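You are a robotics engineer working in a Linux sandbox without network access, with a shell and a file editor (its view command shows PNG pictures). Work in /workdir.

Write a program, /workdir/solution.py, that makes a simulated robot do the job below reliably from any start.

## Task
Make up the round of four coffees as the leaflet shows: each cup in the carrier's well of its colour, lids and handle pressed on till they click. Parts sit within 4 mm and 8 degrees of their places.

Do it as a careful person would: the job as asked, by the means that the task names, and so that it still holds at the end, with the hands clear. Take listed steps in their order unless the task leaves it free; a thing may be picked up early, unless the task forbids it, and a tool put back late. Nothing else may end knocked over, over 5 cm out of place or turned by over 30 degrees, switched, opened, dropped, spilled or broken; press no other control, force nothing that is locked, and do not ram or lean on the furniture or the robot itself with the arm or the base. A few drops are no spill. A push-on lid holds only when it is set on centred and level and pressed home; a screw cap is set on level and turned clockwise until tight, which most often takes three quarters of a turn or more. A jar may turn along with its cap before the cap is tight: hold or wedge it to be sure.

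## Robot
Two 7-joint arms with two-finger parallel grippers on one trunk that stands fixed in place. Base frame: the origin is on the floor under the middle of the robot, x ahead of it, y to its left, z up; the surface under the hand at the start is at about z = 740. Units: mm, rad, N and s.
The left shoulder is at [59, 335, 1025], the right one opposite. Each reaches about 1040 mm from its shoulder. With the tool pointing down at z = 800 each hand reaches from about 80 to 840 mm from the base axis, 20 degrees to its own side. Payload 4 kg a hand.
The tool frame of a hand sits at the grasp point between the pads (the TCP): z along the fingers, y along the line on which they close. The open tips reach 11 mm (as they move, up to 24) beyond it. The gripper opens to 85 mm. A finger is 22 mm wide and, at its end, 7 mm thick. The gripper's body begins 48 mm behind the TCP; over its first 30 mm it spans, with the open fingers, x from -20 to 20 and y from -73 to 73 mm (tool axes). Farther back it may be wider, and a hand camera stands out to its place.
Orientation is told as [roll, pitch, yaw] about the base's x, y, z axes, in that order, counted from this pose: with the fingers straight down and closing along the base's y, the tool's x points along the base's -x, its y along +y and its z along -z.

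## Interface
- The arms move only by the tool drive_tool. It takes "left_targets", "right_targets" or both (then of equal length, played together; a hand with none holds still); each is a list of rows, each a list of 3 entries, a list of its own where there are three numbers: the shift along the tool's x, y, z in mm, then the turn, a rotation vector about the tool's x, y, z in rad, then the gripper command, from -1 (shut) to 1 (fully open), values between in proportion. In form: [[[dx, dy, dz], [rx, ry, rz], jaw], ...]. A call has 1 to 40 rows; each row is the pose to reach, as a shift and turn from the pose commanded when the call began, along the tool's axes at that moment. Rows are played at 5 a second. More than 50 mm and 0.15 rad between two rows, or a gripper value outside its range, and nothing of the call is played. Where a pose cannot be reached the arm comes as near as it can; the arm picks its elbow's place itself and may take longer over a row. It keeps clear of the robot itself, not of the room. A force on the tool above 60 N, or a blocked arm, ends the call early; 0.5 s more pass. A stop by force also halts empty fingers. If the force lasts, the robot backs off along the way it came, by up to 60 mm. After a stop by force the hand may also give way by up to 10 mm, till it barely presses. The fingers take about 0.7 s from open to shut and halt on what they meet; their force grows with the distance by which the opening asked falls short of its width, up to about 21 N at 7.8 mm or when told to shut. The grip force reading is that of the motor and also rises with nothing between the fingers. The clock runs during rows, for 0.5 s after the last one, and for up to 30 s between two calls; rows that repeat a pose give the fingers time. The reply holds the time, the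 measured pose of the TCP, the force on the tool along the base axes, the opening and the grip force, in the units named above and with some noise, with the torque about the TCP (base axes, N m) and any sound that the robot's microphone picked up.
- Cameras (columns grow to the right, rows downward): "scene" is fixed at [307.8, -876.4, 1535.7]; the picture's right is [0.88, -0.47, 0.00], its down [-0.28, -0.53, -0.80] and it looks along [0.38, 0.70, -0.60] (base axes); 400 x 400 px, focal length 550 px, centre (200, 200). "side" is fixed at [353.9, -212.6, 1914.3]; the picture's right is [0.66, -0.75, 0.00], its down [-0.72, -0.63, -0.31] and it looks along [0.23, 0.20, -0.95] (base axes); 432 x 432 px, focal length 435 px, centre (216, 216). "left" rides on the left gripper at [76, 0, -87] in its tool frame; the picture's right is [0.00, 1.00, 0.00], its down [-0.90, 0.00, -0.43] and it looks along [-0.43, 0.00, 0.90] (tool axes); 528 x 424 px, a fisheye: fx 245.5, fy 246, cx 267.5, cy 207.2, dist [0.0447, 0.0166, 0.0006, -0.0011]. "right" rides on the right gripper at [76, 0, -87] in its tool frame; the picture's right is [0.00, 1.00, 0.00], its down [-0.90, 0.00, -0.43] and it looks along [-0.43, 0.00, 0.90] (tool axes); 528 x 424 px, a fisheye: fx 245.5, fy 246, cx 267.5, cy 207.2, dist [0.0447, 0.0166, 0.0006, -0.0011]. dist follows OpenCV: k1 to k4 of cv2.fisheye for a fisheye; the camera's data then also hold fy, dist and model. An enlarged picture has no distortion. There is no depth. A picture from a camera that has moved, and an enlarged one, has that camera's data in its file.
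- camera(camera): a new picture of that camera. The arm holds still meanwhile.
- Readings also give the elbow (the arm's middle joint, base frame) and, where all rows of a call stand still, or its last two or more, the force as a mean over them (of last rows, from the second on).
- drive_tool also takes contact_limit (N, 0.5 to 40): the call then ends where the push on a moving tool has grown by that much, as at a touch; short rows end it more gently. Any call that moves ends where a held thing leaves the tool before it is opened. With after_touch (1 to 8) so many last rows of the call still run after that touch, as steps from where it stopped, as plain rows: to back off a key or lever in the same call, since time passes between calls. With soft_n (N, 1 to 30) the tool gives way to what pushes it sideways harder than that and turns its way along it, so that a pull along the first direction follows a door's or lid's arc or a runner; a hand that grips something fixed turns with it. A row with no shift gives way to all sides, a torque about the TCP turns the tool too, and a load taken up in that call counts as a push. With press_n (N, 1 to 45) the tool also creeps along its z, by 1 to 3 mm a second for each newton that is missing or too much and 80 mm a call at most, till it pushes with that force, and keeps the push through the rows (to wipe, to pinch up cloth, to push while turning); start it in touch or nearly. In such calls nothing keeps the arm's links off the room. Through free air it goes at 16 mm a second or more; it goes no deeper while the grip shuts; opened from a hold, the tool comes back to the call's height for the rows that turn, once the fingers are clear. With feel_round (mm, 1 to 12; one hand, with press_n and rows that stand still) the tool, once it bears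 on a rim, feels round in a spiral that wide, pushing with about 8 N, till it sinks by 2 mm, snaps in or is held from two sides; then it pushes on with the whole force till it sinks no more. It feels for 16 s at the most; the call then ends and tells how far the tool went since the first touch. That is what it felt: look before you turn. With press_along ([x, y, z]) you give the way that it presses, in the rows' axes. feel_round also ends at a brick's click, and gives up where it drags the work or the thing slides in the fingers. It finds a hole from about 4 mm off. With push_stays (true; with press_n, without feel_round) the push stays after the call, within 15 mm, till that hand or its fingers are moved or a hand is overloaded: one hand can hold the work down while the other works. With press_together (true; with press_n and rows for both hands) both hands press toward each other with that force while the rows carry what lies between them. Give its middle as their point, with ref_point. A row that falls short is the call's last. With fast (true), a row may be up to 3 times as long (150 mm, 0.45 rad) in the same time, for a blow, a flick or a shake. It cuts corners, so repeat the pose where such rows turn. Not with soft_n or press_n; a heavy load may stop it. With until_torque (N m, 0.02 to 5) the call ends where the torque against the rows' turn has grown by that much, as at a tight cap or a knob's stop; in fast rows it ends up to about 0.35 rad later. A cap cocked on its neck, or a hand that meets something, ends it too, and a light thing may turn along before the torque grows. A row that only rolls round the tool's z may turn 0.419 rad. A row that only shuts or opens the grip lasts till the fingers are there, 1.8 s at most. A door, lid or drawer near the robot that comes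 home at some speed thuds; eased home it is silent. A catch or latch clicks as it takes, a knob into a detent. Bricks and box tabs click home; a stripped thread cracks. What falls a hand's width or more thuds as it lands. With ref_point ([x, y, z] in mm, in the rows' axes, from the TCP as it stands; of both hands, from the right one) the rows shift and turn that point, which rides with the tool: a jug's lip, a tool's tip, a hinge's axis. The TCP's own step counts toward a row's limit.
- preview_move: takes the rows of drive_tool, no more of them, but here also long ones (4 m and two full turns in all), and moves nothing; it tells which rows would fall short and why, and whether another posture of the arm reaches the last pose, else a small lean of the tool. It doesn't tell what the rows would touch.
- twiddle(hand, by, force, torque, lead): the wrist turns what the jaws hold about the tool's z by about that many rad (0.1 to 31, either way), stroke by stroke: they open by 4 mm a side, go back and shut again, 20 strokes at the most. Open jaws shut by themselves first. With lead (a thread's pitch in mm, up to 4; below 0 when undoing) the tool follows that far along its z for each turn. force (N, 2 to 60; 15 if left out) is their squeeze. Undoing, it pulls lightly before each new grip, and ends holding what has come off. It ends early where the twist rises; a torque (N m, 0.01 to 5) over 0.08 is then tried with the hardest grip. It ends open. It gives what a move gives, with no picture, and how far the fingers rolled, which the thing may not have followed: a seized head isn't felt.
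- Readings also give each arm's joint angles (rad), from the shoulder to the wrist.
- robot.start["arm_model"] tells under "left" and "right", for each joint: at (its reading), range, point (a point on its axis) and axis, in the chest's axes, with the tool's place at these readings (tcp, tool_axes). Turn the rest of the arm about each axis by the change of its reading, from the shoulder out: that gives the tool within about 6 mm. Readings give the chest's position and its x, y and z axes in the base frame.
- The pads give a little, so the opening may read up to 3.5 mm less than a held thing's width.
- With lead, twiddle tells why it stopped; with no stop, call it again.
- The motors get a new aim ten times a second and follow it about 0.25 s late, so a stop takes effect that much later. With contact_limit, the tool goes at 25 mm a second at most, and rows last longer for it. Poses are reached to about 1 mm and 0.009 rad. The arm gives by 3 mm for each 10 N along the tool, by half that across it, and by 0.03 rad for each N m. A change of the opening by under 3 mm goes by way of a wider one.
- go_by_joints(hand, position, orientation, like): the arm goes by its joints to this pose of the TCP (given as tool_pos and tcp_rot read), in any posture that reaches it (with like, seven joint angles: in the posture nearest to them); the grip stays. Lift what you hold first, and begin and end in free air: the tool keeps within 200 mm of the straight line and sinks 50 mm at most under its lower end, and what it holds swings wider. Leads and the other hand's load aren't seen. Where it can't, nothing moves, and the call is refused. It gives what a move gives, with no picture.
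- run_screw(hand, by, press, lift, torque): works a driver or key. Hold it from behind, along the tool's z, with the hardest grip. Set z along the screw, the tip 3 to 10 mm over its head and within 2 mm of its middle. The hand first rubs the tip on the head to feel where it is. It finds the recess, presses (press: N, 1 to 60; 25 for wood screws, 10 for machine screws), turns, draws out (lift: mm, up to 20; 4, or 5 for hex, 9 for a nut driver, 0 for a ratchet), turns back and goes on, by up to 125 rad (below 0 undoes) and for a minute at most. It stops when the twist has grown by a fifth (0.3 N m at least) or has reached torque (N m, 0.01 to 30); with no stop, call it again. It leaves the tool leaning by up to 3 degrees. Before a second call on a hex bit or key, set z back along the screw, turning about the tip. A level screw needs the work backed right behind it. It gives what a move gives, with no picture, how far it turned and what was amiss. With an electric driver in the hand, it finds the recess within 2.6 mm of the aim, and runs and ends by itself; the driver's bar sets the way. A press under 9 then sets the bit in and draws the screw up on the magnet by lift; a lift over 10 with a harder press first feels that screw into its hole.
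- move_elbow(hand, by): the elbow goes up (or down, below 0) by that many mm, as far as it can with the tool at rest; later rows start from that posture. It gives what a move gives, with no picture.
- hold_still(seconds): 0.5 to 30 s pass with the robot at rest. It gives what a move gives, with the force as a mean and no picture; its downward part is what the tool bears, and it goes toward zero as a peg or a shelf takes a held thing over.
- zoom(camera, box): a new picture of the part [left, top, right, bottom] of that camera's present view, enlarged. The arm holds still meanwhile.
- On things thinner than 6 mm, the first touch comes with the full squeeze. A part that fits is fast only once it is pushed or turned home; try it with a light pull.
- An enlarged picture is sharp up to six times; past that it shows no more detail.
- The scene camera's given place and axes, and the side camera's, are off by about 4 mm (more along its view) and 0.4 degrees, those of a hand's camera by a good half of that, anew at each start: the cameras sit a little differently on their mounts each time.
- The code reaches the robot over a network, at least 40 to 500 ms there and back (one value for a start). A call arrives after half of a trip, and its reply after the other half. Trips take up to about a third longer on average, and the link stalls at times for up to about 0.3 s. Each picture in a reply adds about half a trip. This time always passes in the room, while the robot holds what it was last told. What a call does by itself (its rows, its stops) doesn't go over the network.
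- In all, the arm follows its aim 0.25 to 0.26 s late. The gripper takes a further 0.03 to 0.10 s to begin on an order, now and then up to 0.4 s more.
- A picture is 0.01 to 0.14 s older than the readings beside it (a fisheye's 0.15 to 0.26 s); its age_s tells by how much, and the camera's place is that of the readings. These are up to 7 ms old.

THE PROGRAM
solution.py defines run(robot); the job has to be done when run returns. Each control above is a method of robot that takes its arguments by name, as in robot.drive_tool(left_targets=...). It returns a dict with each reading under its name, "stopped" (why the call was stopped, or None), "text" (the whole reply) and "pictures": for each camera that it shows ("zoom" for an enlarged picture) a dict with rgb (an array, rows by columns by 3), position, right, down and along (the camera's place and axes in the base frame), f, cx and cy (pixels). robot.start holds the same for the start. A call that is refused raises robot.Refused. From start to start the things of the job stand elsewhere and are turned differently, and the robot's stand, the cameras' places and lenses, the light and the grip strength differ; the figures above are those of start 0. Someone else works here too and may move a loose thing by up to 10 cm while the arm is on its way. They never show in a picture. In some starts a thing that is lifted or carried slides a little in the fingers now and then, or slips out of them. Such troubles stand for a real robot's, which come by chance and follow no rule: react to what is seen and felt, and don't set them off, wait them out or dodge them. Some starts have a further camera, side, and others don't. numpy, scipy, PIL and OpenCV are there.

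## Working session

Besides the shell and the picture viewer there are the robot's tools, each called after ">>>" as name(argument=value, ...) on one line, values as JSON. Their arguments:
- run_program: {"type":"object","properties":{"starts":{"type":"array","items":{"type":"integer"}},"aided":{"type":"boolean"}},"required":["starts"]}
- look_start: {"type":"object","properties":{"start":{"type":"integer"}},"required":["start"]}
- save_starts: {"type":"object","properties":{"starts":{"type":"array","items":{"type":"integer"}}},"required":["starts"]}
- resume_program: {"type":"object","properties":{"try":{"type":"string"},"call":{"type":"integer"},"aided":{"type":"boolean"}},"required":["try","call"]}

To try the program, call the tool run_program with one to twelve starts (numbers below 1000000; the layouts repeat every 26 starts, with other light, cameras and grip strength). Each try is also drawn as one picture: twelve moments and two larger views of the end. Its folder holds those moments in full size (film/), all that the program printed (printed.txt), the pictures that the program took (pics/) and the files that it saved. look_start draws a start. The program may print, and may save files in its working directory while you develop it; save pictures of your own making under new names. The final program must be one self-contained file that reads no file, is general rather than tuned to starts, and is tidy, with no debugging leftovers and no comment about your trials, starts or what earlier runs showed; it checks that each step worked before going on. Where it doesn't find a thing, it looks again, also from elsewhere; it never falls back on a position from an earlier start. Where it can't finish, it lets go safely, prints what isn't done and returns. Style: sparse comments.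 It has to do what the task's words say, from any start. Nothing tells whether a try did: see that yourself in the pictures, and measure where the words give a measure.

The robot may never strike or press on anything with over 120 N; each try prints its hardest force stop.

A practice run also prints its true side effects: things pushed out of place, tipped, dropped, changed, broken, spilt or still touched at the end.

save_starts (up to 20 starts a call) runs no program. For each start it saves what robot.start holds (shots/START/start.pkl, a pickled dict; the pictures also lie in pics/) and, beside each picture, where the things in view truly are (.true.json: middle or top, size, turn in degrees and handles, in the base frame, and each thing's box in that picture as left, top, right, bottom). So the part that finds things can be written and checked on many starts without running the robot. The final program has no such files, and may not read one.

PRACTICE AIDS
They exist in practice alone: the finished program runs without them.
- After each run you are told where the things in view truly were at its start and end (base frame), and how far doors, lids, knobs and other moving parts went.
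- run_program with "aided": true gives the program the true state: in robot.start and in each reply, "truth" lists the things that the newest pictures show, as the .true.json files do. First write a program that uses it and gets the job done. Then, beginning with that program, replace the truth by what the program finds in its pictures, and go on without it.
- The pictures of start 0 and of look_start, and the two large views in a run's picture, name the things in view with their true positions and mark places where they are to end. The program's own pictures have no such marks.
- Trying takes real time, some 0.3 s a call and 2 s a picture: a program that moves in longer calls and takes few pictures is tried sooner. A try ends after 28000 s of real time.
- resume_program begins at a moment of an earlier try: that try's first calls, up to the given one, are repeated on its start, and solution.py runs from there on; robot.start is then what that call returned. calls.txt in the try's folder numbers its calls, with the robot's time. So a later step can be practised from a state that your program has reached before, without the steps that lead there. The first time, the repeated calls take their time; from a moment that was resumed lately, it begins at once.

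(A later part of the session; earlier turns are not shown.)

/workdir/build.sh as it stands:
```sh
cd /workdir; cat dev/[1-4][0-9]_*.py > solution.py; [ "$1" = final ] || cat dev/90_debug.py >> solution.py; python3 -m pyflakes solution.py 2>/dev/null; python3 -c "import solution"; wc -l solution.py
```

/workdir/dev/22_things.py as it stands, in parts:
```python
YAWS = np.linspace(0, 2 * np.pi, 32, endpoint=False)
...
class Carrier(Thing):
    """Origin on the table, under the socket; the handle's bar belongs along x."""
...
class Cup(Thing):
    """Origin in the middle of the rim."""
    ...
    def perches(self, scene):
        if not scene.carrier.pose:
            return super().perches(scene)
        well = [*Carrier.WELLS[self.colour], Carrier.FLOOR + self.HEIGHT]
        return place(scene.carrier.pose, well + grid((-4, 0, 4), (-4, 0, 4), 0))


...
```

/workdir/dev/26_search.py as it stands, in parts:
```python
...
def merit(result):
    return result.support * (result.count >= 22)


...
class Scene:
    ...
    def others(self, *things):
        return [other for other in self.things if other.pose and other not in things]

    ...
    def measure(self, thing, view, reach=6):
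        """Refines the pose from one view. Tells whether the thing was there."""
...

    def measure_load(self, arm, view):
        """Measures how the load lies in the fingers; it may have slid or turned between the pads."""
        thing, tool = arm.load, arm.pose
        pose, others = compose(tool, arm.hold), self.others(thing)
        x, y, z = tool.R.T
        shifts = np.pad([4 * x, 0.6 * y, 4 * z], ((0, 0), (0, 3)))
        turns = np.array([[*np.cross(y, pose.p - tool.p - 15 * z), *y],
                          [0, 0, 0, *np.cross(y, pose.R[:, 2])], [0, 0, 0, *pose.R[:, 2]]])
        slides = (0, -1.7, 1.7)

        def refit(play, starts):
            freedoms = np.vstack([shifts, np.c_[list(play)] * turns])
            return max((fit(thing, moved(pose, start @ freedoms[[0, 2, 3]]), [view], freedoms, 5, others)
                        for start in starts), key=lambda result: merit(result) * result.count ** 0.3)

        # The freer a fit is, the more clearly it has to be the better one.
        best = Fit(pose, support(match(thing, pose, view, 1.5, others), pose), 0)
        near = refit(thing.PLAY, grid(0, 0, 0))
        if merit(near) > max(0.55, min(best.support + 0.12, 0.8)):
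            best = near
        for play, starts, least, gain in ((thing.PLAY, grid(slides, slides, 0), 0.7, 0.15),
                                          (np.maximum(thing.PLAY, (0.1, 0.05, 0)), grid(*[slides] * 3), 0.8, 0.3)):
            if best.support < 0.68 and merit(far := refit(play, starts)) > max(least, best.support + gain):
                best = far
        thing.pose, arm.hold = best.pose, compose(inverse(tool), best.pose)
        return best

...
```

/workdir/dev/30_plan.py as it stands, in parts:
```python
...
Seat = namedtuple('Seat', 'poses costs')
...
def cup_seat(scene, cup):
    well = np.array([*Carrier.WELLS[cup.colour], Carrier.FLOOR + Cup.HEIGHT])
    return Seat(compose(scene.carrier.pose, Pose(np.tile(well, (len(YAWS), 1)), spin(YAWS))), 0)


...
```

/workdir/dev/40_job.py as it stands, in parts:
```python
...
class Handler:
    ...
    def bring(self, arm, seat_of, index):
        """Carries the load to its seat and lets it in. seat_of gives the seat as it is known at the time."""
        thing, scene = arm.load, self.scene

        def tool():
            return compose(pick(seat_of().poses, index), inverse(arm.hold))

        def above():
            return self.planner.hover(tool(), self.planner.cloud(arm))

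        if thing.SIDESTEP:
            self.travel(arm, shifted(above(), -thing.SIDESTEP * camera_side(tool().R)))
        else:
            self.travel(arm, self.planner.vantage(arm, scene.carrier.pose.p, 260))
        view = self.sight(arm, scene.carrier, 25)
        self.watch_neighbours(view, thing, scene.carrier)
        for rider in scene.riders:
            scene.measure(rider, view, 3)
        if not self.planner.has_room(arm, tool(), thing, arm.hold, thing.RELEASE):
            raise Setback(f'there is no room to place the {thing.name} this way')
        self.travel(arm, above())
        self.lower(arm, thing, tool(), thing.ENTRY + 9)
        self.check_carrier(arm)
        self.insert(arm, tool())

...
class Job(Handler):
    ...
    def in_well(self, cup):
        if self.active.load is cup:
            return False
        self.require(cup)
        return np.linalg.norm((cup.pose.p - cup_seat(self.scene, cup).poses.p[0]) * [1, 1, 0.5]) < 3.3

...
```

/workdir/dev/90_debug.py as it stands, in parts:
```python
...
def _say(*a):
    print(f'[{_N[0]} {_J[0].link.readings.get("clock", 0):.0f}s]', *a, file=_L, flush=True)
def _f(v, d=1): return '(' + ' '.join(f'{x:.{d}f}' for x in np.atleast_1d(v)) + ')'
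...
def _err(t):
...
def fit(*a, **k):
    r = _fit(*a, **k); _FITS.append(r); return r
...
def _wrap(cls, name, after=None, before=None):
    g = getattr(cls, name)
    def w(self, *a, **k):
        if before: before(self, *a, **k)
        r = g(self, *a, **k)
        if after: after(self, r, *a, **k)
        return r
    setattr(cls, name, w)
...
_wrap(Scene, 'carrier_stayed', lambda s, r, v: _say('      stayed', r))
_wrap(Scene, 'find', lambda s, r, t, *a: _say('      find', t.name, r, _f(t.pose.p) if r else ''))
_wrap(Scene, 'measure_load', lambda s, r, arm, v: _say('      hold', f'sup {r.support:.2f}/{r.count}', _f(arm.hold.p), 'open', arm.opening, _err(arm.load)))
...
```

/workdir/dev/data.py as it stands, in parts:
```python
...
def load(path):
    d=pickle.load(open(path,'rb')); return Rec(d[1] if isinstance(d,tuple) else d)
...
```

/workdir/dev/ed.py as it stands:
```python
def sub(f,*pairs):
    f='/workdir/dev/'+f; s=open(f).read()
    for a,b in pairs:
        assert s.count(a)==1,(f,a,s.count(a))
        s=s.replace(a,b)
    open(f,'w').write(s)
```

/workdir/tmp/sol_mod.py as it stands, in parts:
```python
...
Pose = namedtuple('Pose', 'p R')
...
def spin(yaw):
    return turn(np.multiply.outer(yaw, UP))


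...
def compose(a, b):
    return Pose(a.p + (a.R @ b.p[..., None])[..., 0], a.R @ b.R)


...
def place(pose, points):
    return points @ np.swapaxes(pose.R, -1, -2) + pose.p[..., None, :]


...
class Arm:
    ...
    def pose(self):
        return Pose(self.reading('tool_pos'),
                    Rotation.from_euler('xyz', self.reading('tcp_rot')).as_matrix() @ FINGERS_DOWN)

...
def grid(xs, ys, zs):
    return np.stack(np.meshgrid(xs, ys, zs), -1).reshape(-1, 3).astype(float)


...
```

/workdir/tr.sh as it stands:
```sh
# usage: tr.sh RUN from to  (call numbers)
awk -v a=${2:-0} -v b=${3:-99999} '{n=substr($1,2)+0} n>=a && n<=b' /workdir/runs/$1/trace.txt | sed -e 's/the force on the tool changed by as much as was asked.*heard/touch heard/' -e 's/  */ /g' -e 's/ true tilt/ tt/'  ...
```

```bash
cd /workdir && export PYTHONPATH=dev:tmp:$PYTHONPATH OMP_NUM_THREADS=1 OPENBLAS_NUM_THREADS=1 && python3 - <<'E'
from ed import sub
sub('26_search.py',("result.count >= 22","result.count >= 35"),
('''    def measure_load(self, arm, view):''','''    def well(self, cup):
        """Where the cup's origin belongs."""
        return self.carrier.pose.p + self.carrier.pose.R @ [*Carrier.WELLS[cup.colour], Carrier.FLOOR + Cup.HEIGHT]

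    def measure_seated(self, view):
        """Cups have a little play in their wells."""
        for cup in (rider for rider in self.riders if isinstance(rider, Cup)):
            guess = Pose(self.well(cup), np.eye(3))
            result = fit(cup, guess, [view], (1.5, 1.5, 0, 0, 0, 0), 2.5, self.others(cup))
            if result.count > 60 and result.support > 0.55 and np.linalg.norm(result.pose.p - guess.p) < 2.5:
                cup.pose = result.pose

    def measure_load(self, arm, view):'''))
sub('22_things.py',('''        well = [*Carrier.WELLS[self.colour], Carrier.FLOOR + self.HEIGHT]
        return place(scene.carrier.pose, well + grid((-4, 0, 4), (-4, 0, 4), 0))''','''        return scene.well(self) + grid((-4, 0, 4), (-4, 0, 4), 0)'''))
sub('30_plan.py',('''    well = np.array([*Carrier.WELLS[cup.colour], Carrier.FLOOR + Cup.HEIGHT])
    return Seat(compose(scene.carrier.pose, Pose(np.tile(well, (len(YAWS), 1)), spin(YAWS))), 0)''','''    return Seat(Pose(np.tile(scene.well(cup), (len(YAWS), 1)), spin(YAWS)), 0)'''))
sub('40_job.py',('''        for rider in scene.riders:
            scene.measure(rider, view, 3)
''','''        scene.measure_seated(view)
'''),("(cup.pose.p - cup_seat(self.scene, cup).poses.p[0])","(cup.pose.p - self.scene.well(cup))"))
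sub('90_debug.py',("_wrap(Scene, 'find',","_wrap(Scene, 'measure_seated', lambda s, r, v: [_say('      seated', _err(c), 'off well', _f(c.pose.p - s.well(c))) for c in s.riders if isinstance(c, Cup)])\n_wrap(Scene, 'find',"))
E
sh build.sh; W=170 sh tr.sh 017_start11 | grep -B6 -A22 SETBACK | head -60
```

```text
1568 solution.py
[200 292s] pic 38 right
[200 292s] measure True sup 0.93/100 lid (856.3 -370.8 748.0) tilt 0.0 ERR (0.3 0.2 -0.0) tt 0 yaw 125.0
[204 297s] jaw 0 -> 57.5 grip 30.8 (854.2 -370.6 763.7) F (0.5 -0.7 1.4)
[207 301s] pic 39 right
[207 301s] hold sup 0.97/81 (-5.2 -0.4 22.6) open 57.5 lid (854.4 -369.6 843.8) tilt 0.1 ERR (0.4 0.4 -1.2) tt 3 yaw 126.0
[209 304s]  row 8 (right hand): the held thing left the tool; the commanded pose is now the measured one heard: thud (768.4 -242.5 856.2) F (0.9 2.2 -0.1) open 0.0
[209 304s] SETBACK the right hand was stopped on its way
[211 307s] jaw 20.0 -> 19.8 grip 0.0 (769.1 -246.2 856.3) F (0.0 0.2 -0.4)
[212 308s] == cover cpu 22
[214 312s] at right (756 -238 852) yaw (135) tilt (9) j (0.2 1.1 0.0 0.7 0.1 1.3 -1.0)
[216 313s] pic 40 right
[216 313s] measure True sup 1.00/58 lid (760.1 -242.0 748.0) tilt 0.0 ERR (0.1 1.0 -0.0) tt 0 yaw 98.0
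[216 313s] measure True sup 0.79/91 lid (620.2 -376.3 748.0) tilt 0.0 ERR (0.2 0.7 -0.0) tt 0 yaw 30.0
[220 320s] pic 41 right
[220 320s] measure True sup 0.98/63 lid (760.6 -242.4 748.0) tilt 0.0 ERR (0.6 0.6 -0.0) tt 0 yaw 98.0
[225 327s] jaw 0 -> 57.6 grip 30.8 (759.5 -241.6 762.0) F (0.2 -0.5 -0.3)
[228 331s] pic 42 right
[228 331s] hold sup 0.98/41 (-2.4 -0.4 22.5) open 57.6 lid (760.4 -241.0 842.8) tilt 0.1 ERR (0.4 0.0 -0.2) tt 0 yaw 98.0
[230 336s] at right (488 38 858) yaw (169) tilt (9) j (0.7 0.7 -0.1 1.4 0.2 0.9 -1.1)
[232 337s] pic 43 right
[232 337s] hold sup 0.97/75 (-2.2 -0.6 22.1) open 57.6 lid (491.1 36.5 843.8) tilt 0.4 ERR (0.1 0.5 -0.2) tt 1 yaw 131.0
[232 337s] measure True sup 0.77/312 carrier (605.1 7.7 755.5) tilt 0.0 yaw -153.3 ERR (0.1 0.7 0.5) tt 0 yaw -153.0
[232 337s] measure True sup 0.63/159 handle (490.7 -196.2 748.0) tilt 90.0 ERR (-0.3 0.8 -0.0) tt 90 yaw 24.0
[232 337s] measure False sup 0.00/0 red cup (666.8 -12.5 773.5) tilt 0.0 ERR (0.8 0.5 -0.5) tt 0 yaw 85.0
[232 337s] measure True sup 0.92/111 green cup (584.5 -54.7 773.5) tilt 0.0 ERR (0.5 0.3 -0.5) tt 0 yaw -96.0
[232 337s] measure True sup 0.87/112 blue cup (625.1 69.8 773.5) tilt 0.0 ERR (0.1 0.8 -0.5) tt 0 yaw 101.0
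[232 337s] measure True sup 0.79/134 yellow cup (543.6 28.1 773.5) tilt 0.0 ERR (0.6 0.1 -0.5) tt 0 yaw -144.0
[234 340s] at right (542 28 857) yaw (169) tilt (9) j (0.6 0.8 -0.1 1.3 0.2 1.0 -1.0)
[238 345s] pic 44 right
```

>>> run_program(starts=[9,15,16,17,18,19], aided=true)

```text
start 9: the program ran to its end; ended at 633 s after 375 calls; force stops 0; side effects: none; picture: runs/018_start9/film.png
truly, at the start (base frame, mm): cup carrier middle [597.0, -109.0, 755.0], turned -91.0 degrees; red espresso cup middle [480.0, 28.0, 767.0], turned 118.0 degrees; green espresso cup middle [555.0, 239.0, 785.0], turned -13.0 degrees; blue espresso cup middle [671.0, 60.0, 767.0], turned -37.0 degrees; yellow espresso cup middle [700.0, 311.0, 767.0], turned -144.0 degrees; espresso lid middle [661.0, -453.0, 748.0], turned 65.0 degrees; espresso lid middle [461.0, -457.0, 748.0], turned -24.0 degrees; espresso lid middle [744.0, -96.0, 748.0], turned 10.0 degrees; espresso lid middle [722.0, -297.0, 748.0], turned -55.0 degrees; carrier handle middle [600.0, -316.0, 748.0], turned -4.0 degrees
truly, at the end (base frame, mm): cup carrier middle [597.0, -108.0, 755.0], turned -91.0 degrees; red espresso cup middle [645.0, -62.0, 774.0], turned 117.0 degrees; green espresso cup middle [643.0, -153.0, 774.0], turned -79.0 degrees; blue espresso cup middle [551.0, -61.0, 774.0], turned -48.0 degrees; yellow espresso cup middle [551.0, -155.0, 774.0], turned 171.0 degrees; espresso lid middle [645.0, -62.0, 803.0], turned 98.0 degrees; espresso lid middle [551.0, -155.0, 803.0], turned 10.0 degrees; espresso lid middle [551.0, -61.0, 803.0], turned 21.0 degrees; espresso lid middle [643.0, -153.0, 803.0], turned -43.0 degrees; carrier handle middle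 [597.0, -108.0, 811.0], turned 89.0 degrees
The round is made up.

start 15: the program ran to its end; ended at 540 s after 384 calls; force stops 0; side effects: none; picture: runs/018_start15/film.png
truly, at the start (base frame, mm): cup carrier middle [637.0, -31.0, 755.0], turned 5.0 degrees; red espresso cup middle [750.0, 309.0, 767.0], turned 87.0 degrees; green espresso cup middle [534.0, 248.0, 785.0], turned -112.0 degrees; blue espresso cup middle [488.0, -136.0, 783.0], turned 146.0 degrees; yellow espresso cup middle [760.0, 202.0, 767.0], turned 52.0 degrees; espresso lid middle [749.0, -459.0, 748.0], turned 108.0 degrees; espresso lid middle [655.0, -322.0, 748.0], turned -82.0 degrees; espresso lid middle [483.0, -114.0, 748.0], turned -99.0 degrees; espresso lid middle [596.0, -412.0, 748.0], turned -116.0 degrees; carrier handle middle [446.0, -257.0, 748.0], turned -22.0 degrees
truly, at the end (base frame, mm): cup carrier middle [635.0, -31.0, 755.0], turned 4.0 degrees; red espresso cup middle [585.0, 11.0, 774.0], turned 52.0 degrees; green espresso cup middle [677.0, 17.0, 774.0], turned -121.0 degrees; blue espresso cup middle [594.0, -81.0, 774.0], turned 158.0 degrees; yellow espresso cup middle [684.0, -75.0, 774.0], turned 29.0 degrees; espresso lid middle [594.0, -81.0, 803.0], turned 143.0 degrees; espresso lid middle [585.0, 11.0, 803.0], turned -51.0 degrees; espresso lid middle [677.0, 17.0, 803.0], turned -77.0 degrees; espresso lid middle [684.0, -75.0, 803.0], turned -82.0 degrees; carrier handle middle [635.0, -31.0, 811.0], turned 4.0 degrees
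The round is made up.

start 16: the program ran to its end; ended at 549 s after 397 calls; force stops 0; side effects: none; picture: runs/018_start16/film.png
truly, at the start (base frame, mm): cup carrier middle [632.0, 2.0, 755.0], turned 2.0 degrees; red espresso cup middle [468.0, 133.0, 767.0], turned 168.0 degrees; green espresso cup middle [768.0, 195.0, 767.0], turned 92.0 degrees; blue espresso cup middle [571.0, 292.0, 785.0], turned 139.0 degrees; yellow espresso cup middle [457.0, 261.0, 767.0], turned 17.0 degrees; espresso lid middle [460.0, -80.0, 748.0], turned -22.0 degrees; espresso lid middle [640.0, -362.0, 748.0], turned -175.0 degrees; espresso lid middle [756.0, -315.0, 748.0], turned 114.0 degrees; espresso lid middle [530.0, -368.0, 748.0], turned 106.0 degrees; carrier handle middle [651.0, -173.0, 748.0], turned 19.0 degrees
truly, at the end (base frame, mm): cup carrier middle [632.0, 2.0, 755.0], turned 2.0 degrees; red espresso cup middle [584.0, 45.0, 774.0], turned 156.0 degrees; green espresso cup middle [675.0, 49.0, 774.0], turned 81.0 degrees; blue espresso cup middle [589.0, -47.0, 774.0], turned 107.0 degrees; yellow espresso cup middle [679.0, -43.0, 774.0], turned -51.0 degrees; espresso lid middle [675.0, 49.0, 803.0], turned 1.0 degrees; espresso lid middle [589.0, -47.0, 803.0], turned -139.0 degrees; espresso lid middle [584.0, 45.0, 803.0], turned 147.0 degrees; espresso lid middle [679.0, -43.0, 803.0], turned 140.0 degrees; carrier handle middle [632.0, 2.0, 811.0], turned 2.0 degrees; ring burr middle [525.0, -825.0, 751.0], turned -90.0 degrees
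The round is made up.

start 17: the program ran to its end; ended at 657 s after 405 calls; force stops 0; side effects: none; picture: runs/018_start17/film.png
truly, at the start (base frame, mm): cup carrier middle [486.0, 56.0, 755.0], turned 109.0 degrees; red espresso cup middle [744.0, 174.0, 767.0], turned 171.0 degrees; green espresso cup middle [533.0, 415.0, 785.0], turned 12.0 degrees; blue espresso cup middle [640.0, 208.0, 769.0], turned -11.0 degrees; yellow espresso cup middle [596.0, 309.0, 785.0], turned 171.0 degrees; espresso lid middle [697.0, 191.0, 748.0], turned -15.0 degrees; espresso lid middle [824.0, -222.0, 748.0], turned 106.0 degrees; espresso lid middle [720.0, 97.0, 748.0], turned -99.0 degrees; espresso lid middle [713.0, 2.0, 748.0], turned -145.0 degrees; carrier handle middle [582.0, -140.0, 748.0], turned -36.0 degrees
truly, at the end (base frame, mm): cup carrier middle [487.0, 56.0, 755.0], turned 109.0 degrees; red espresso cup middle [459.0, -2.0, 774.0], turned 148.0 degrees; green espresso cup middle [428.0, 83.0, 774.0], turned -33.0 degrees; blue espresso cup middle [545.0, 28.0, 774.0], turned -33.0 degrees; yellow espresso cup middle [516.0, 115.0, 774.0], turned 146.0 degrees; espresso lid middle [428.0, 83.0, 803.0], turned -37.0 degrees; espresso lid middle [516.0, 115.0, 803.0], turned 137.0 degrees; espresso lid middle [545.0, 28.0, 803.0], turned -109.0 degrees; espresso lid middle [459.0, -2.0, 803.0], turned -156.0 degrees; carrier handle middle [487.0, 56.0, 811.0], turned 109.0 degrees; ring burr middle [525.0, -775.0, 751.0], turned -90.0 degrees
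Trying again: the blue cup is not where it was.
The round is made up.

start 18: the program ran to its end; ended at 497 s after 384 calls; force stops 0; side effects: none; picture: runs/018_start18/film.png
truly, at the start (base frame, mm): cup carrier middle [642.0, -19.0, 755.0], turned -33.0 degrees; red espresso cup middle [652.0, 210.0, 785.0], turned 22.0 degrees; green espresso cup middle [767.0, 245.0, 767.0], turned -25.0 degrees; blue espresso cup middle [561.0, 222.0, 785.0], turned 124.0 degrees; yellow espresso cup middle [476.0, 114.0, 767.0], turned -167.0 degrees; espresso lid middle [749.0, -418.0, 748.0], turned -73.0 degrees; espresso lid middle [724.0, -222.0, 748.0], turned 81.0 degrees; espresso lid middle [554.0, -224.0, 748.0], turned 153.0 degrees; espresso lid middle [546.0, -384.0, 748.0], turned 107.0 degrees; carrier handle middle [415.0, -168.0, 748.0], turned -3.0 degrees
truly, at the end (base frame, mm): cup carrier middle [642.0, -19.0, 755.0], turned -33.0 degrees; red espresso cup middle [629.0, 45.0, 774.0], turned 12.0 degrees; green espresso cup middle [705.0, -7.0, 774.0], turned -48.0 degrees; blue espresso cup middle [578.0, -34.0, 774.0], turned 108.0 degrees; yellow espresso cup middle [655.0, -84.0, 774.0], turned 173.0 degrees; espresso lid middle [578.0, -34.0, 803.0], turned -39.0 degrees; espresso lid middle [655.0, -84.0, 803.0], turned 91.0 degrees; espresso lid middle [705.0, -7.0, 803.0], turned 152.0 degrees; espresso lid middle [629.0, 45.0, 803.0], turned 140.0 degrees; carrier handle middle [642.0, -19.0, 811.0], turned -33.0 degrees
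The round is made up.

start 19: the program ran to its end; ended at 526 s after 383 calls; force stops 0; side effects: none; picture: runs/018_start19/film.png
truly, at the start (base frame, mm): cup carrier middle [495.0, 137.0, 755.0], turned 107.0 degrees; red espresso cup middle [734.0, 86.0, 767.0], turned -27.0 degrees; green espresso cup middle [575.0, 313.0, 785.0], turned 65.0 degrees; blue espresso cup middle [680.0, 353.0, 785.0], turned 73.0 degrees; yellow espresso cup middle [727.0, 178.0, 767.0], turned -106.0 degrees; espresso lid middle [640.0, -40.0, 748.0], turned -103.0 degrees; espresso lid middle [642.0, -194.0, 748.0], turned -85.0 degrees; espresso lid middle [743.0, -58.0, 748.0], turned -45.0 degrees; espresso lid middle [879.0, -189.0, 748.0], turned 176.0 degrees; carrier handle middle [525.0, -58.0, 748.0], turned -2.0 degrees
truly, at the end (base frame, mm): cup carrier middle [496.0, 137.0, 755.0], turned 107.0 degrees; red espresso cup middle [466.0, 80.0, 774.0], turned -40.0 degrees; green espresso cup middle [437.0, 168.0, 774.0], turned 43.0 degrees; blue espresso cup middle [554.0, 107.0, 774.0], turned 53.0 degrees; yellow espresso cup middle [526.0, 194.0, 774.0], turned -108.0 degrees; espresso lid middle [437.0, 168.0, 803.0], turned -80.0 degrees; espresso lid middle [466.0, 80.0, 803.0], turned -54.0 degrees; espresso lid middle [554.0, 107.0, 803.0], turned -22.0 degrees; espresso lid middle [526.0, 194.0, 803.0], turned -119.0 degrees; carrier handle middle [496.0, 137.0, 811.0], turned 107.0 degrees; ring burr middle [525.0, -725.0, 751.0], turned -90.0 degrees
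The round is made up.
```

```bash
cd /workdir && ls runs/018_start17 runs/018_start17/film | head -40; ls pics runs/00*/ | head -80
```

```text
runs/018_start17:
calls.txt
film
film.png
log.pkl
pics
printed.txt
solution.py
trace.txt

runs/018_start17/film:
00_0s.png
01_27s.png
02_68s.png
03_94s.png
04_123s.png
05_154s.png
06_217s.png
07_270s.png
08_340s.png
09_421s.png
10_584s.png
11_657s.png
pics:

runs/001_start0/:
calls.txt
film.png
printed.txt
solution.py

runs/003_start0/:
calls.txt
film.png
log.pkl
printed.txt
solution.py

runs/004_start0/:
calls.txt
film.png
log.pkl
printed.txt
solution.py

runs/005_start2/:
calls.txt
film.png
jl.pkl
log.pkl
printed.txt
solution.py

runs/006_start2/:
calls.txt
film.png
jl.pkl
log.pkl
printed.txt
solution.py

runs/007_start2/:
calls.txt
film.png
jl.pkl
log.pkl
printed.txt
solution.py

runs/008_start0/:
calls.txt
film.png
log.pkl
printed.txt
solution.py

runs/008_start13/:
calls.txt
film.png
log.pkl
printed.txt
solution.py

runs/009_start11/:
calls.txt
film.png
log.pkl
printed.txt
solution.py

runs/009_start12/:
calls.txt
film.png
printed.txt
solution.py

runs/009_start15/:
calls.txt
film.png
log.pkl
printed.txt
solution.py
```

View /workdir/runs/018_start17/film.png

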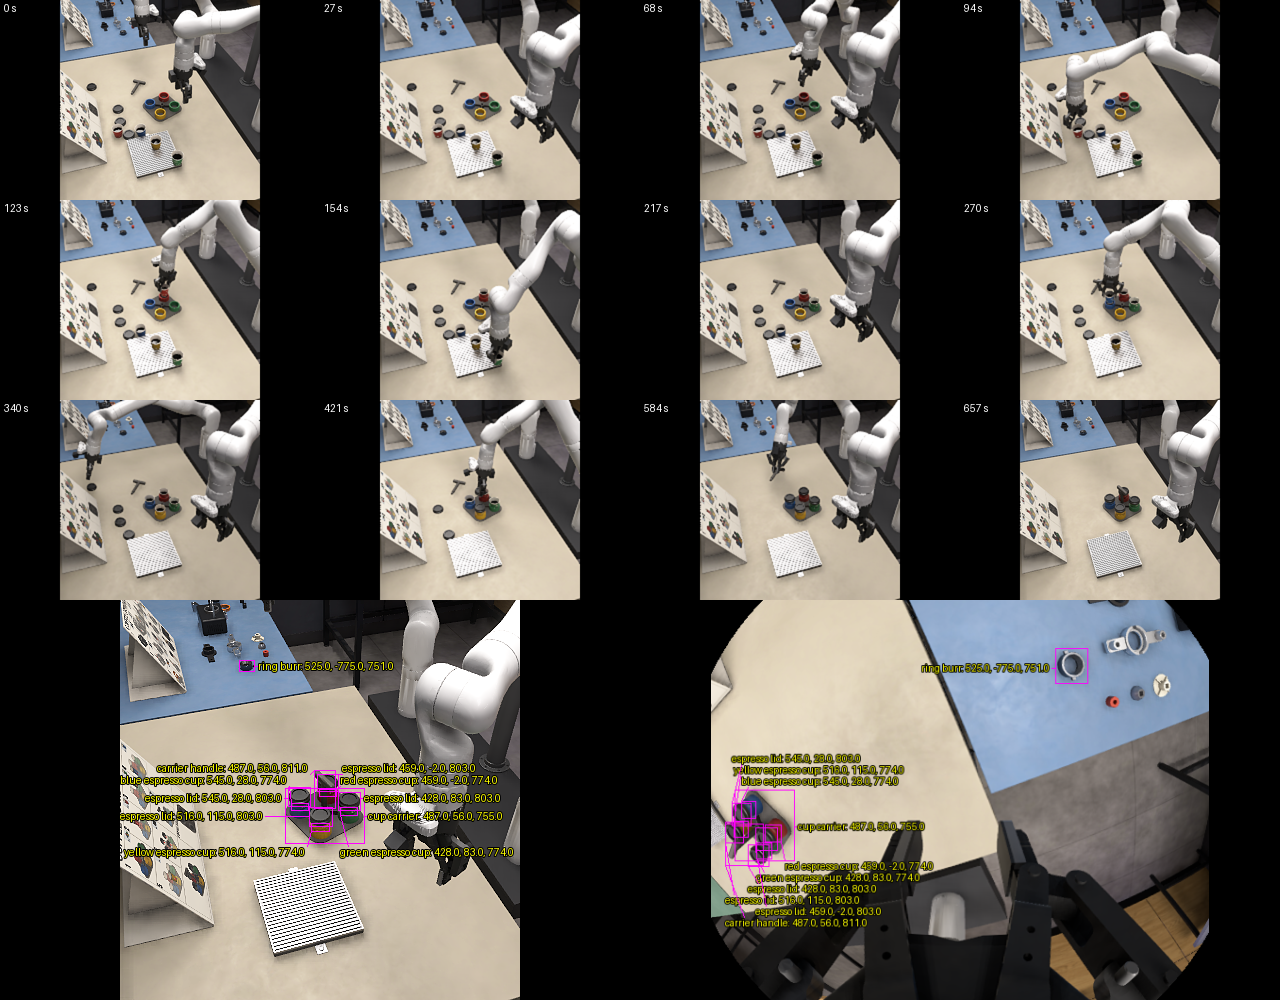

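```bash
cd /workdir && export PYTHONPATH=dev:tmp:$PYTHONPATH && python3 - <<'E'
import pickle,glob,numpy as np
for f in sorted(glob.glob('runs/00[3-9]_*/log.pkl'))[:9]:
    d=pickle.load(open(f,'rb')); d=d[1] if isinstance(d,tuple) else d
    try: print(f,[(i,l.get('tag'),np.shape(l['pic']['rgb'])[:2]) for i,l in enumerate(d) if l['pic'].get('model')!='fisheye'][:14])
    except Exception as e: print(f,e, type(d), type(d[0]) if len(d) else '')
E
```

```text
runs/003_start0/log.pkl [(1, 'leafz', (528, 528)), (3, 'carz', (528, 528)), (4, 'hand', (400, 400)), (6, 'carz', (528, 528)), (7, 'hand', (400, 400)), (9, 'cupz', (528, 528)), (11, 'handlez', (528, 528)), (13, 'lidz', (528, 528)), (14, 'hand', (400, 400)), (15, 'hand', (400, 400)), (17, 'hand', (400, 400))]
runs/004_start0/log.pkl [(3, 'liftz', (528, 528)), (4, 's', (400, 400)), (11, 'liftz', (528, 528)), (12, 's', (400, 400)), (15, 's', (400, 400)), (17, 's', (400, 400))]
runs/005_start2/log.pkl [(1, 'liftz', (528, 528)), (6, 's', (400, 400)), (9, 'liftz', (528, 528)), (14, 's', (400, 400)), (17, 'liftz', (528, 528)), (22, 's', (400, 400))]
runs/006_start2/log.pkl []
runs/007_start2/log.pkl [(3, 's', (432, 432)), (6, 's', (400, 400))]
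runs/008_start0/log.pkl [(0, 'start', (400, 400)), (3, 'start', (432, 432)), (9, 'calz', (528, 528)), (13, 'calz', (528, 528))]
runs/008_start13/log.pkl [(0, 'start', (400, 400)), (3, 'start', (432, 432)), (9, 'calz', (528, 528)), (13, 'calz', (528, 528))]
runs/009_start11/log.pkl [(0, 'start', (400, 400)), (3, 'start', (432, 432)), (9, 'calz', (528, 528)), (13, 'calz', (528, 528))]
runs/009_start15/log.pkl [(0, 'start', (400, 400)), (3, 'start', (432, 432)), (9, 'calz', (528, 528)), (13, 'calz', (528, 528))]
```

```bash
cd /workdir && python3 - <<'E'
import pickle,numpy as np,cv2
d=pickle.load(open('runs/003_start0/log.pkl','rb')); d=d[1] if isinstance(d,tuple) else d
im=np.asarray(d[1]['pic']['rgb'],np.uint8)[...,::-1]
cv2.imwrite('tmp/a.png',cv2.resize(cv2.rotate(im,cv2.ROTATE_180),None,fx=2,fy=2,interpolation=cv2.INTER_CUBIC))
E
```

```text
(no output)
```

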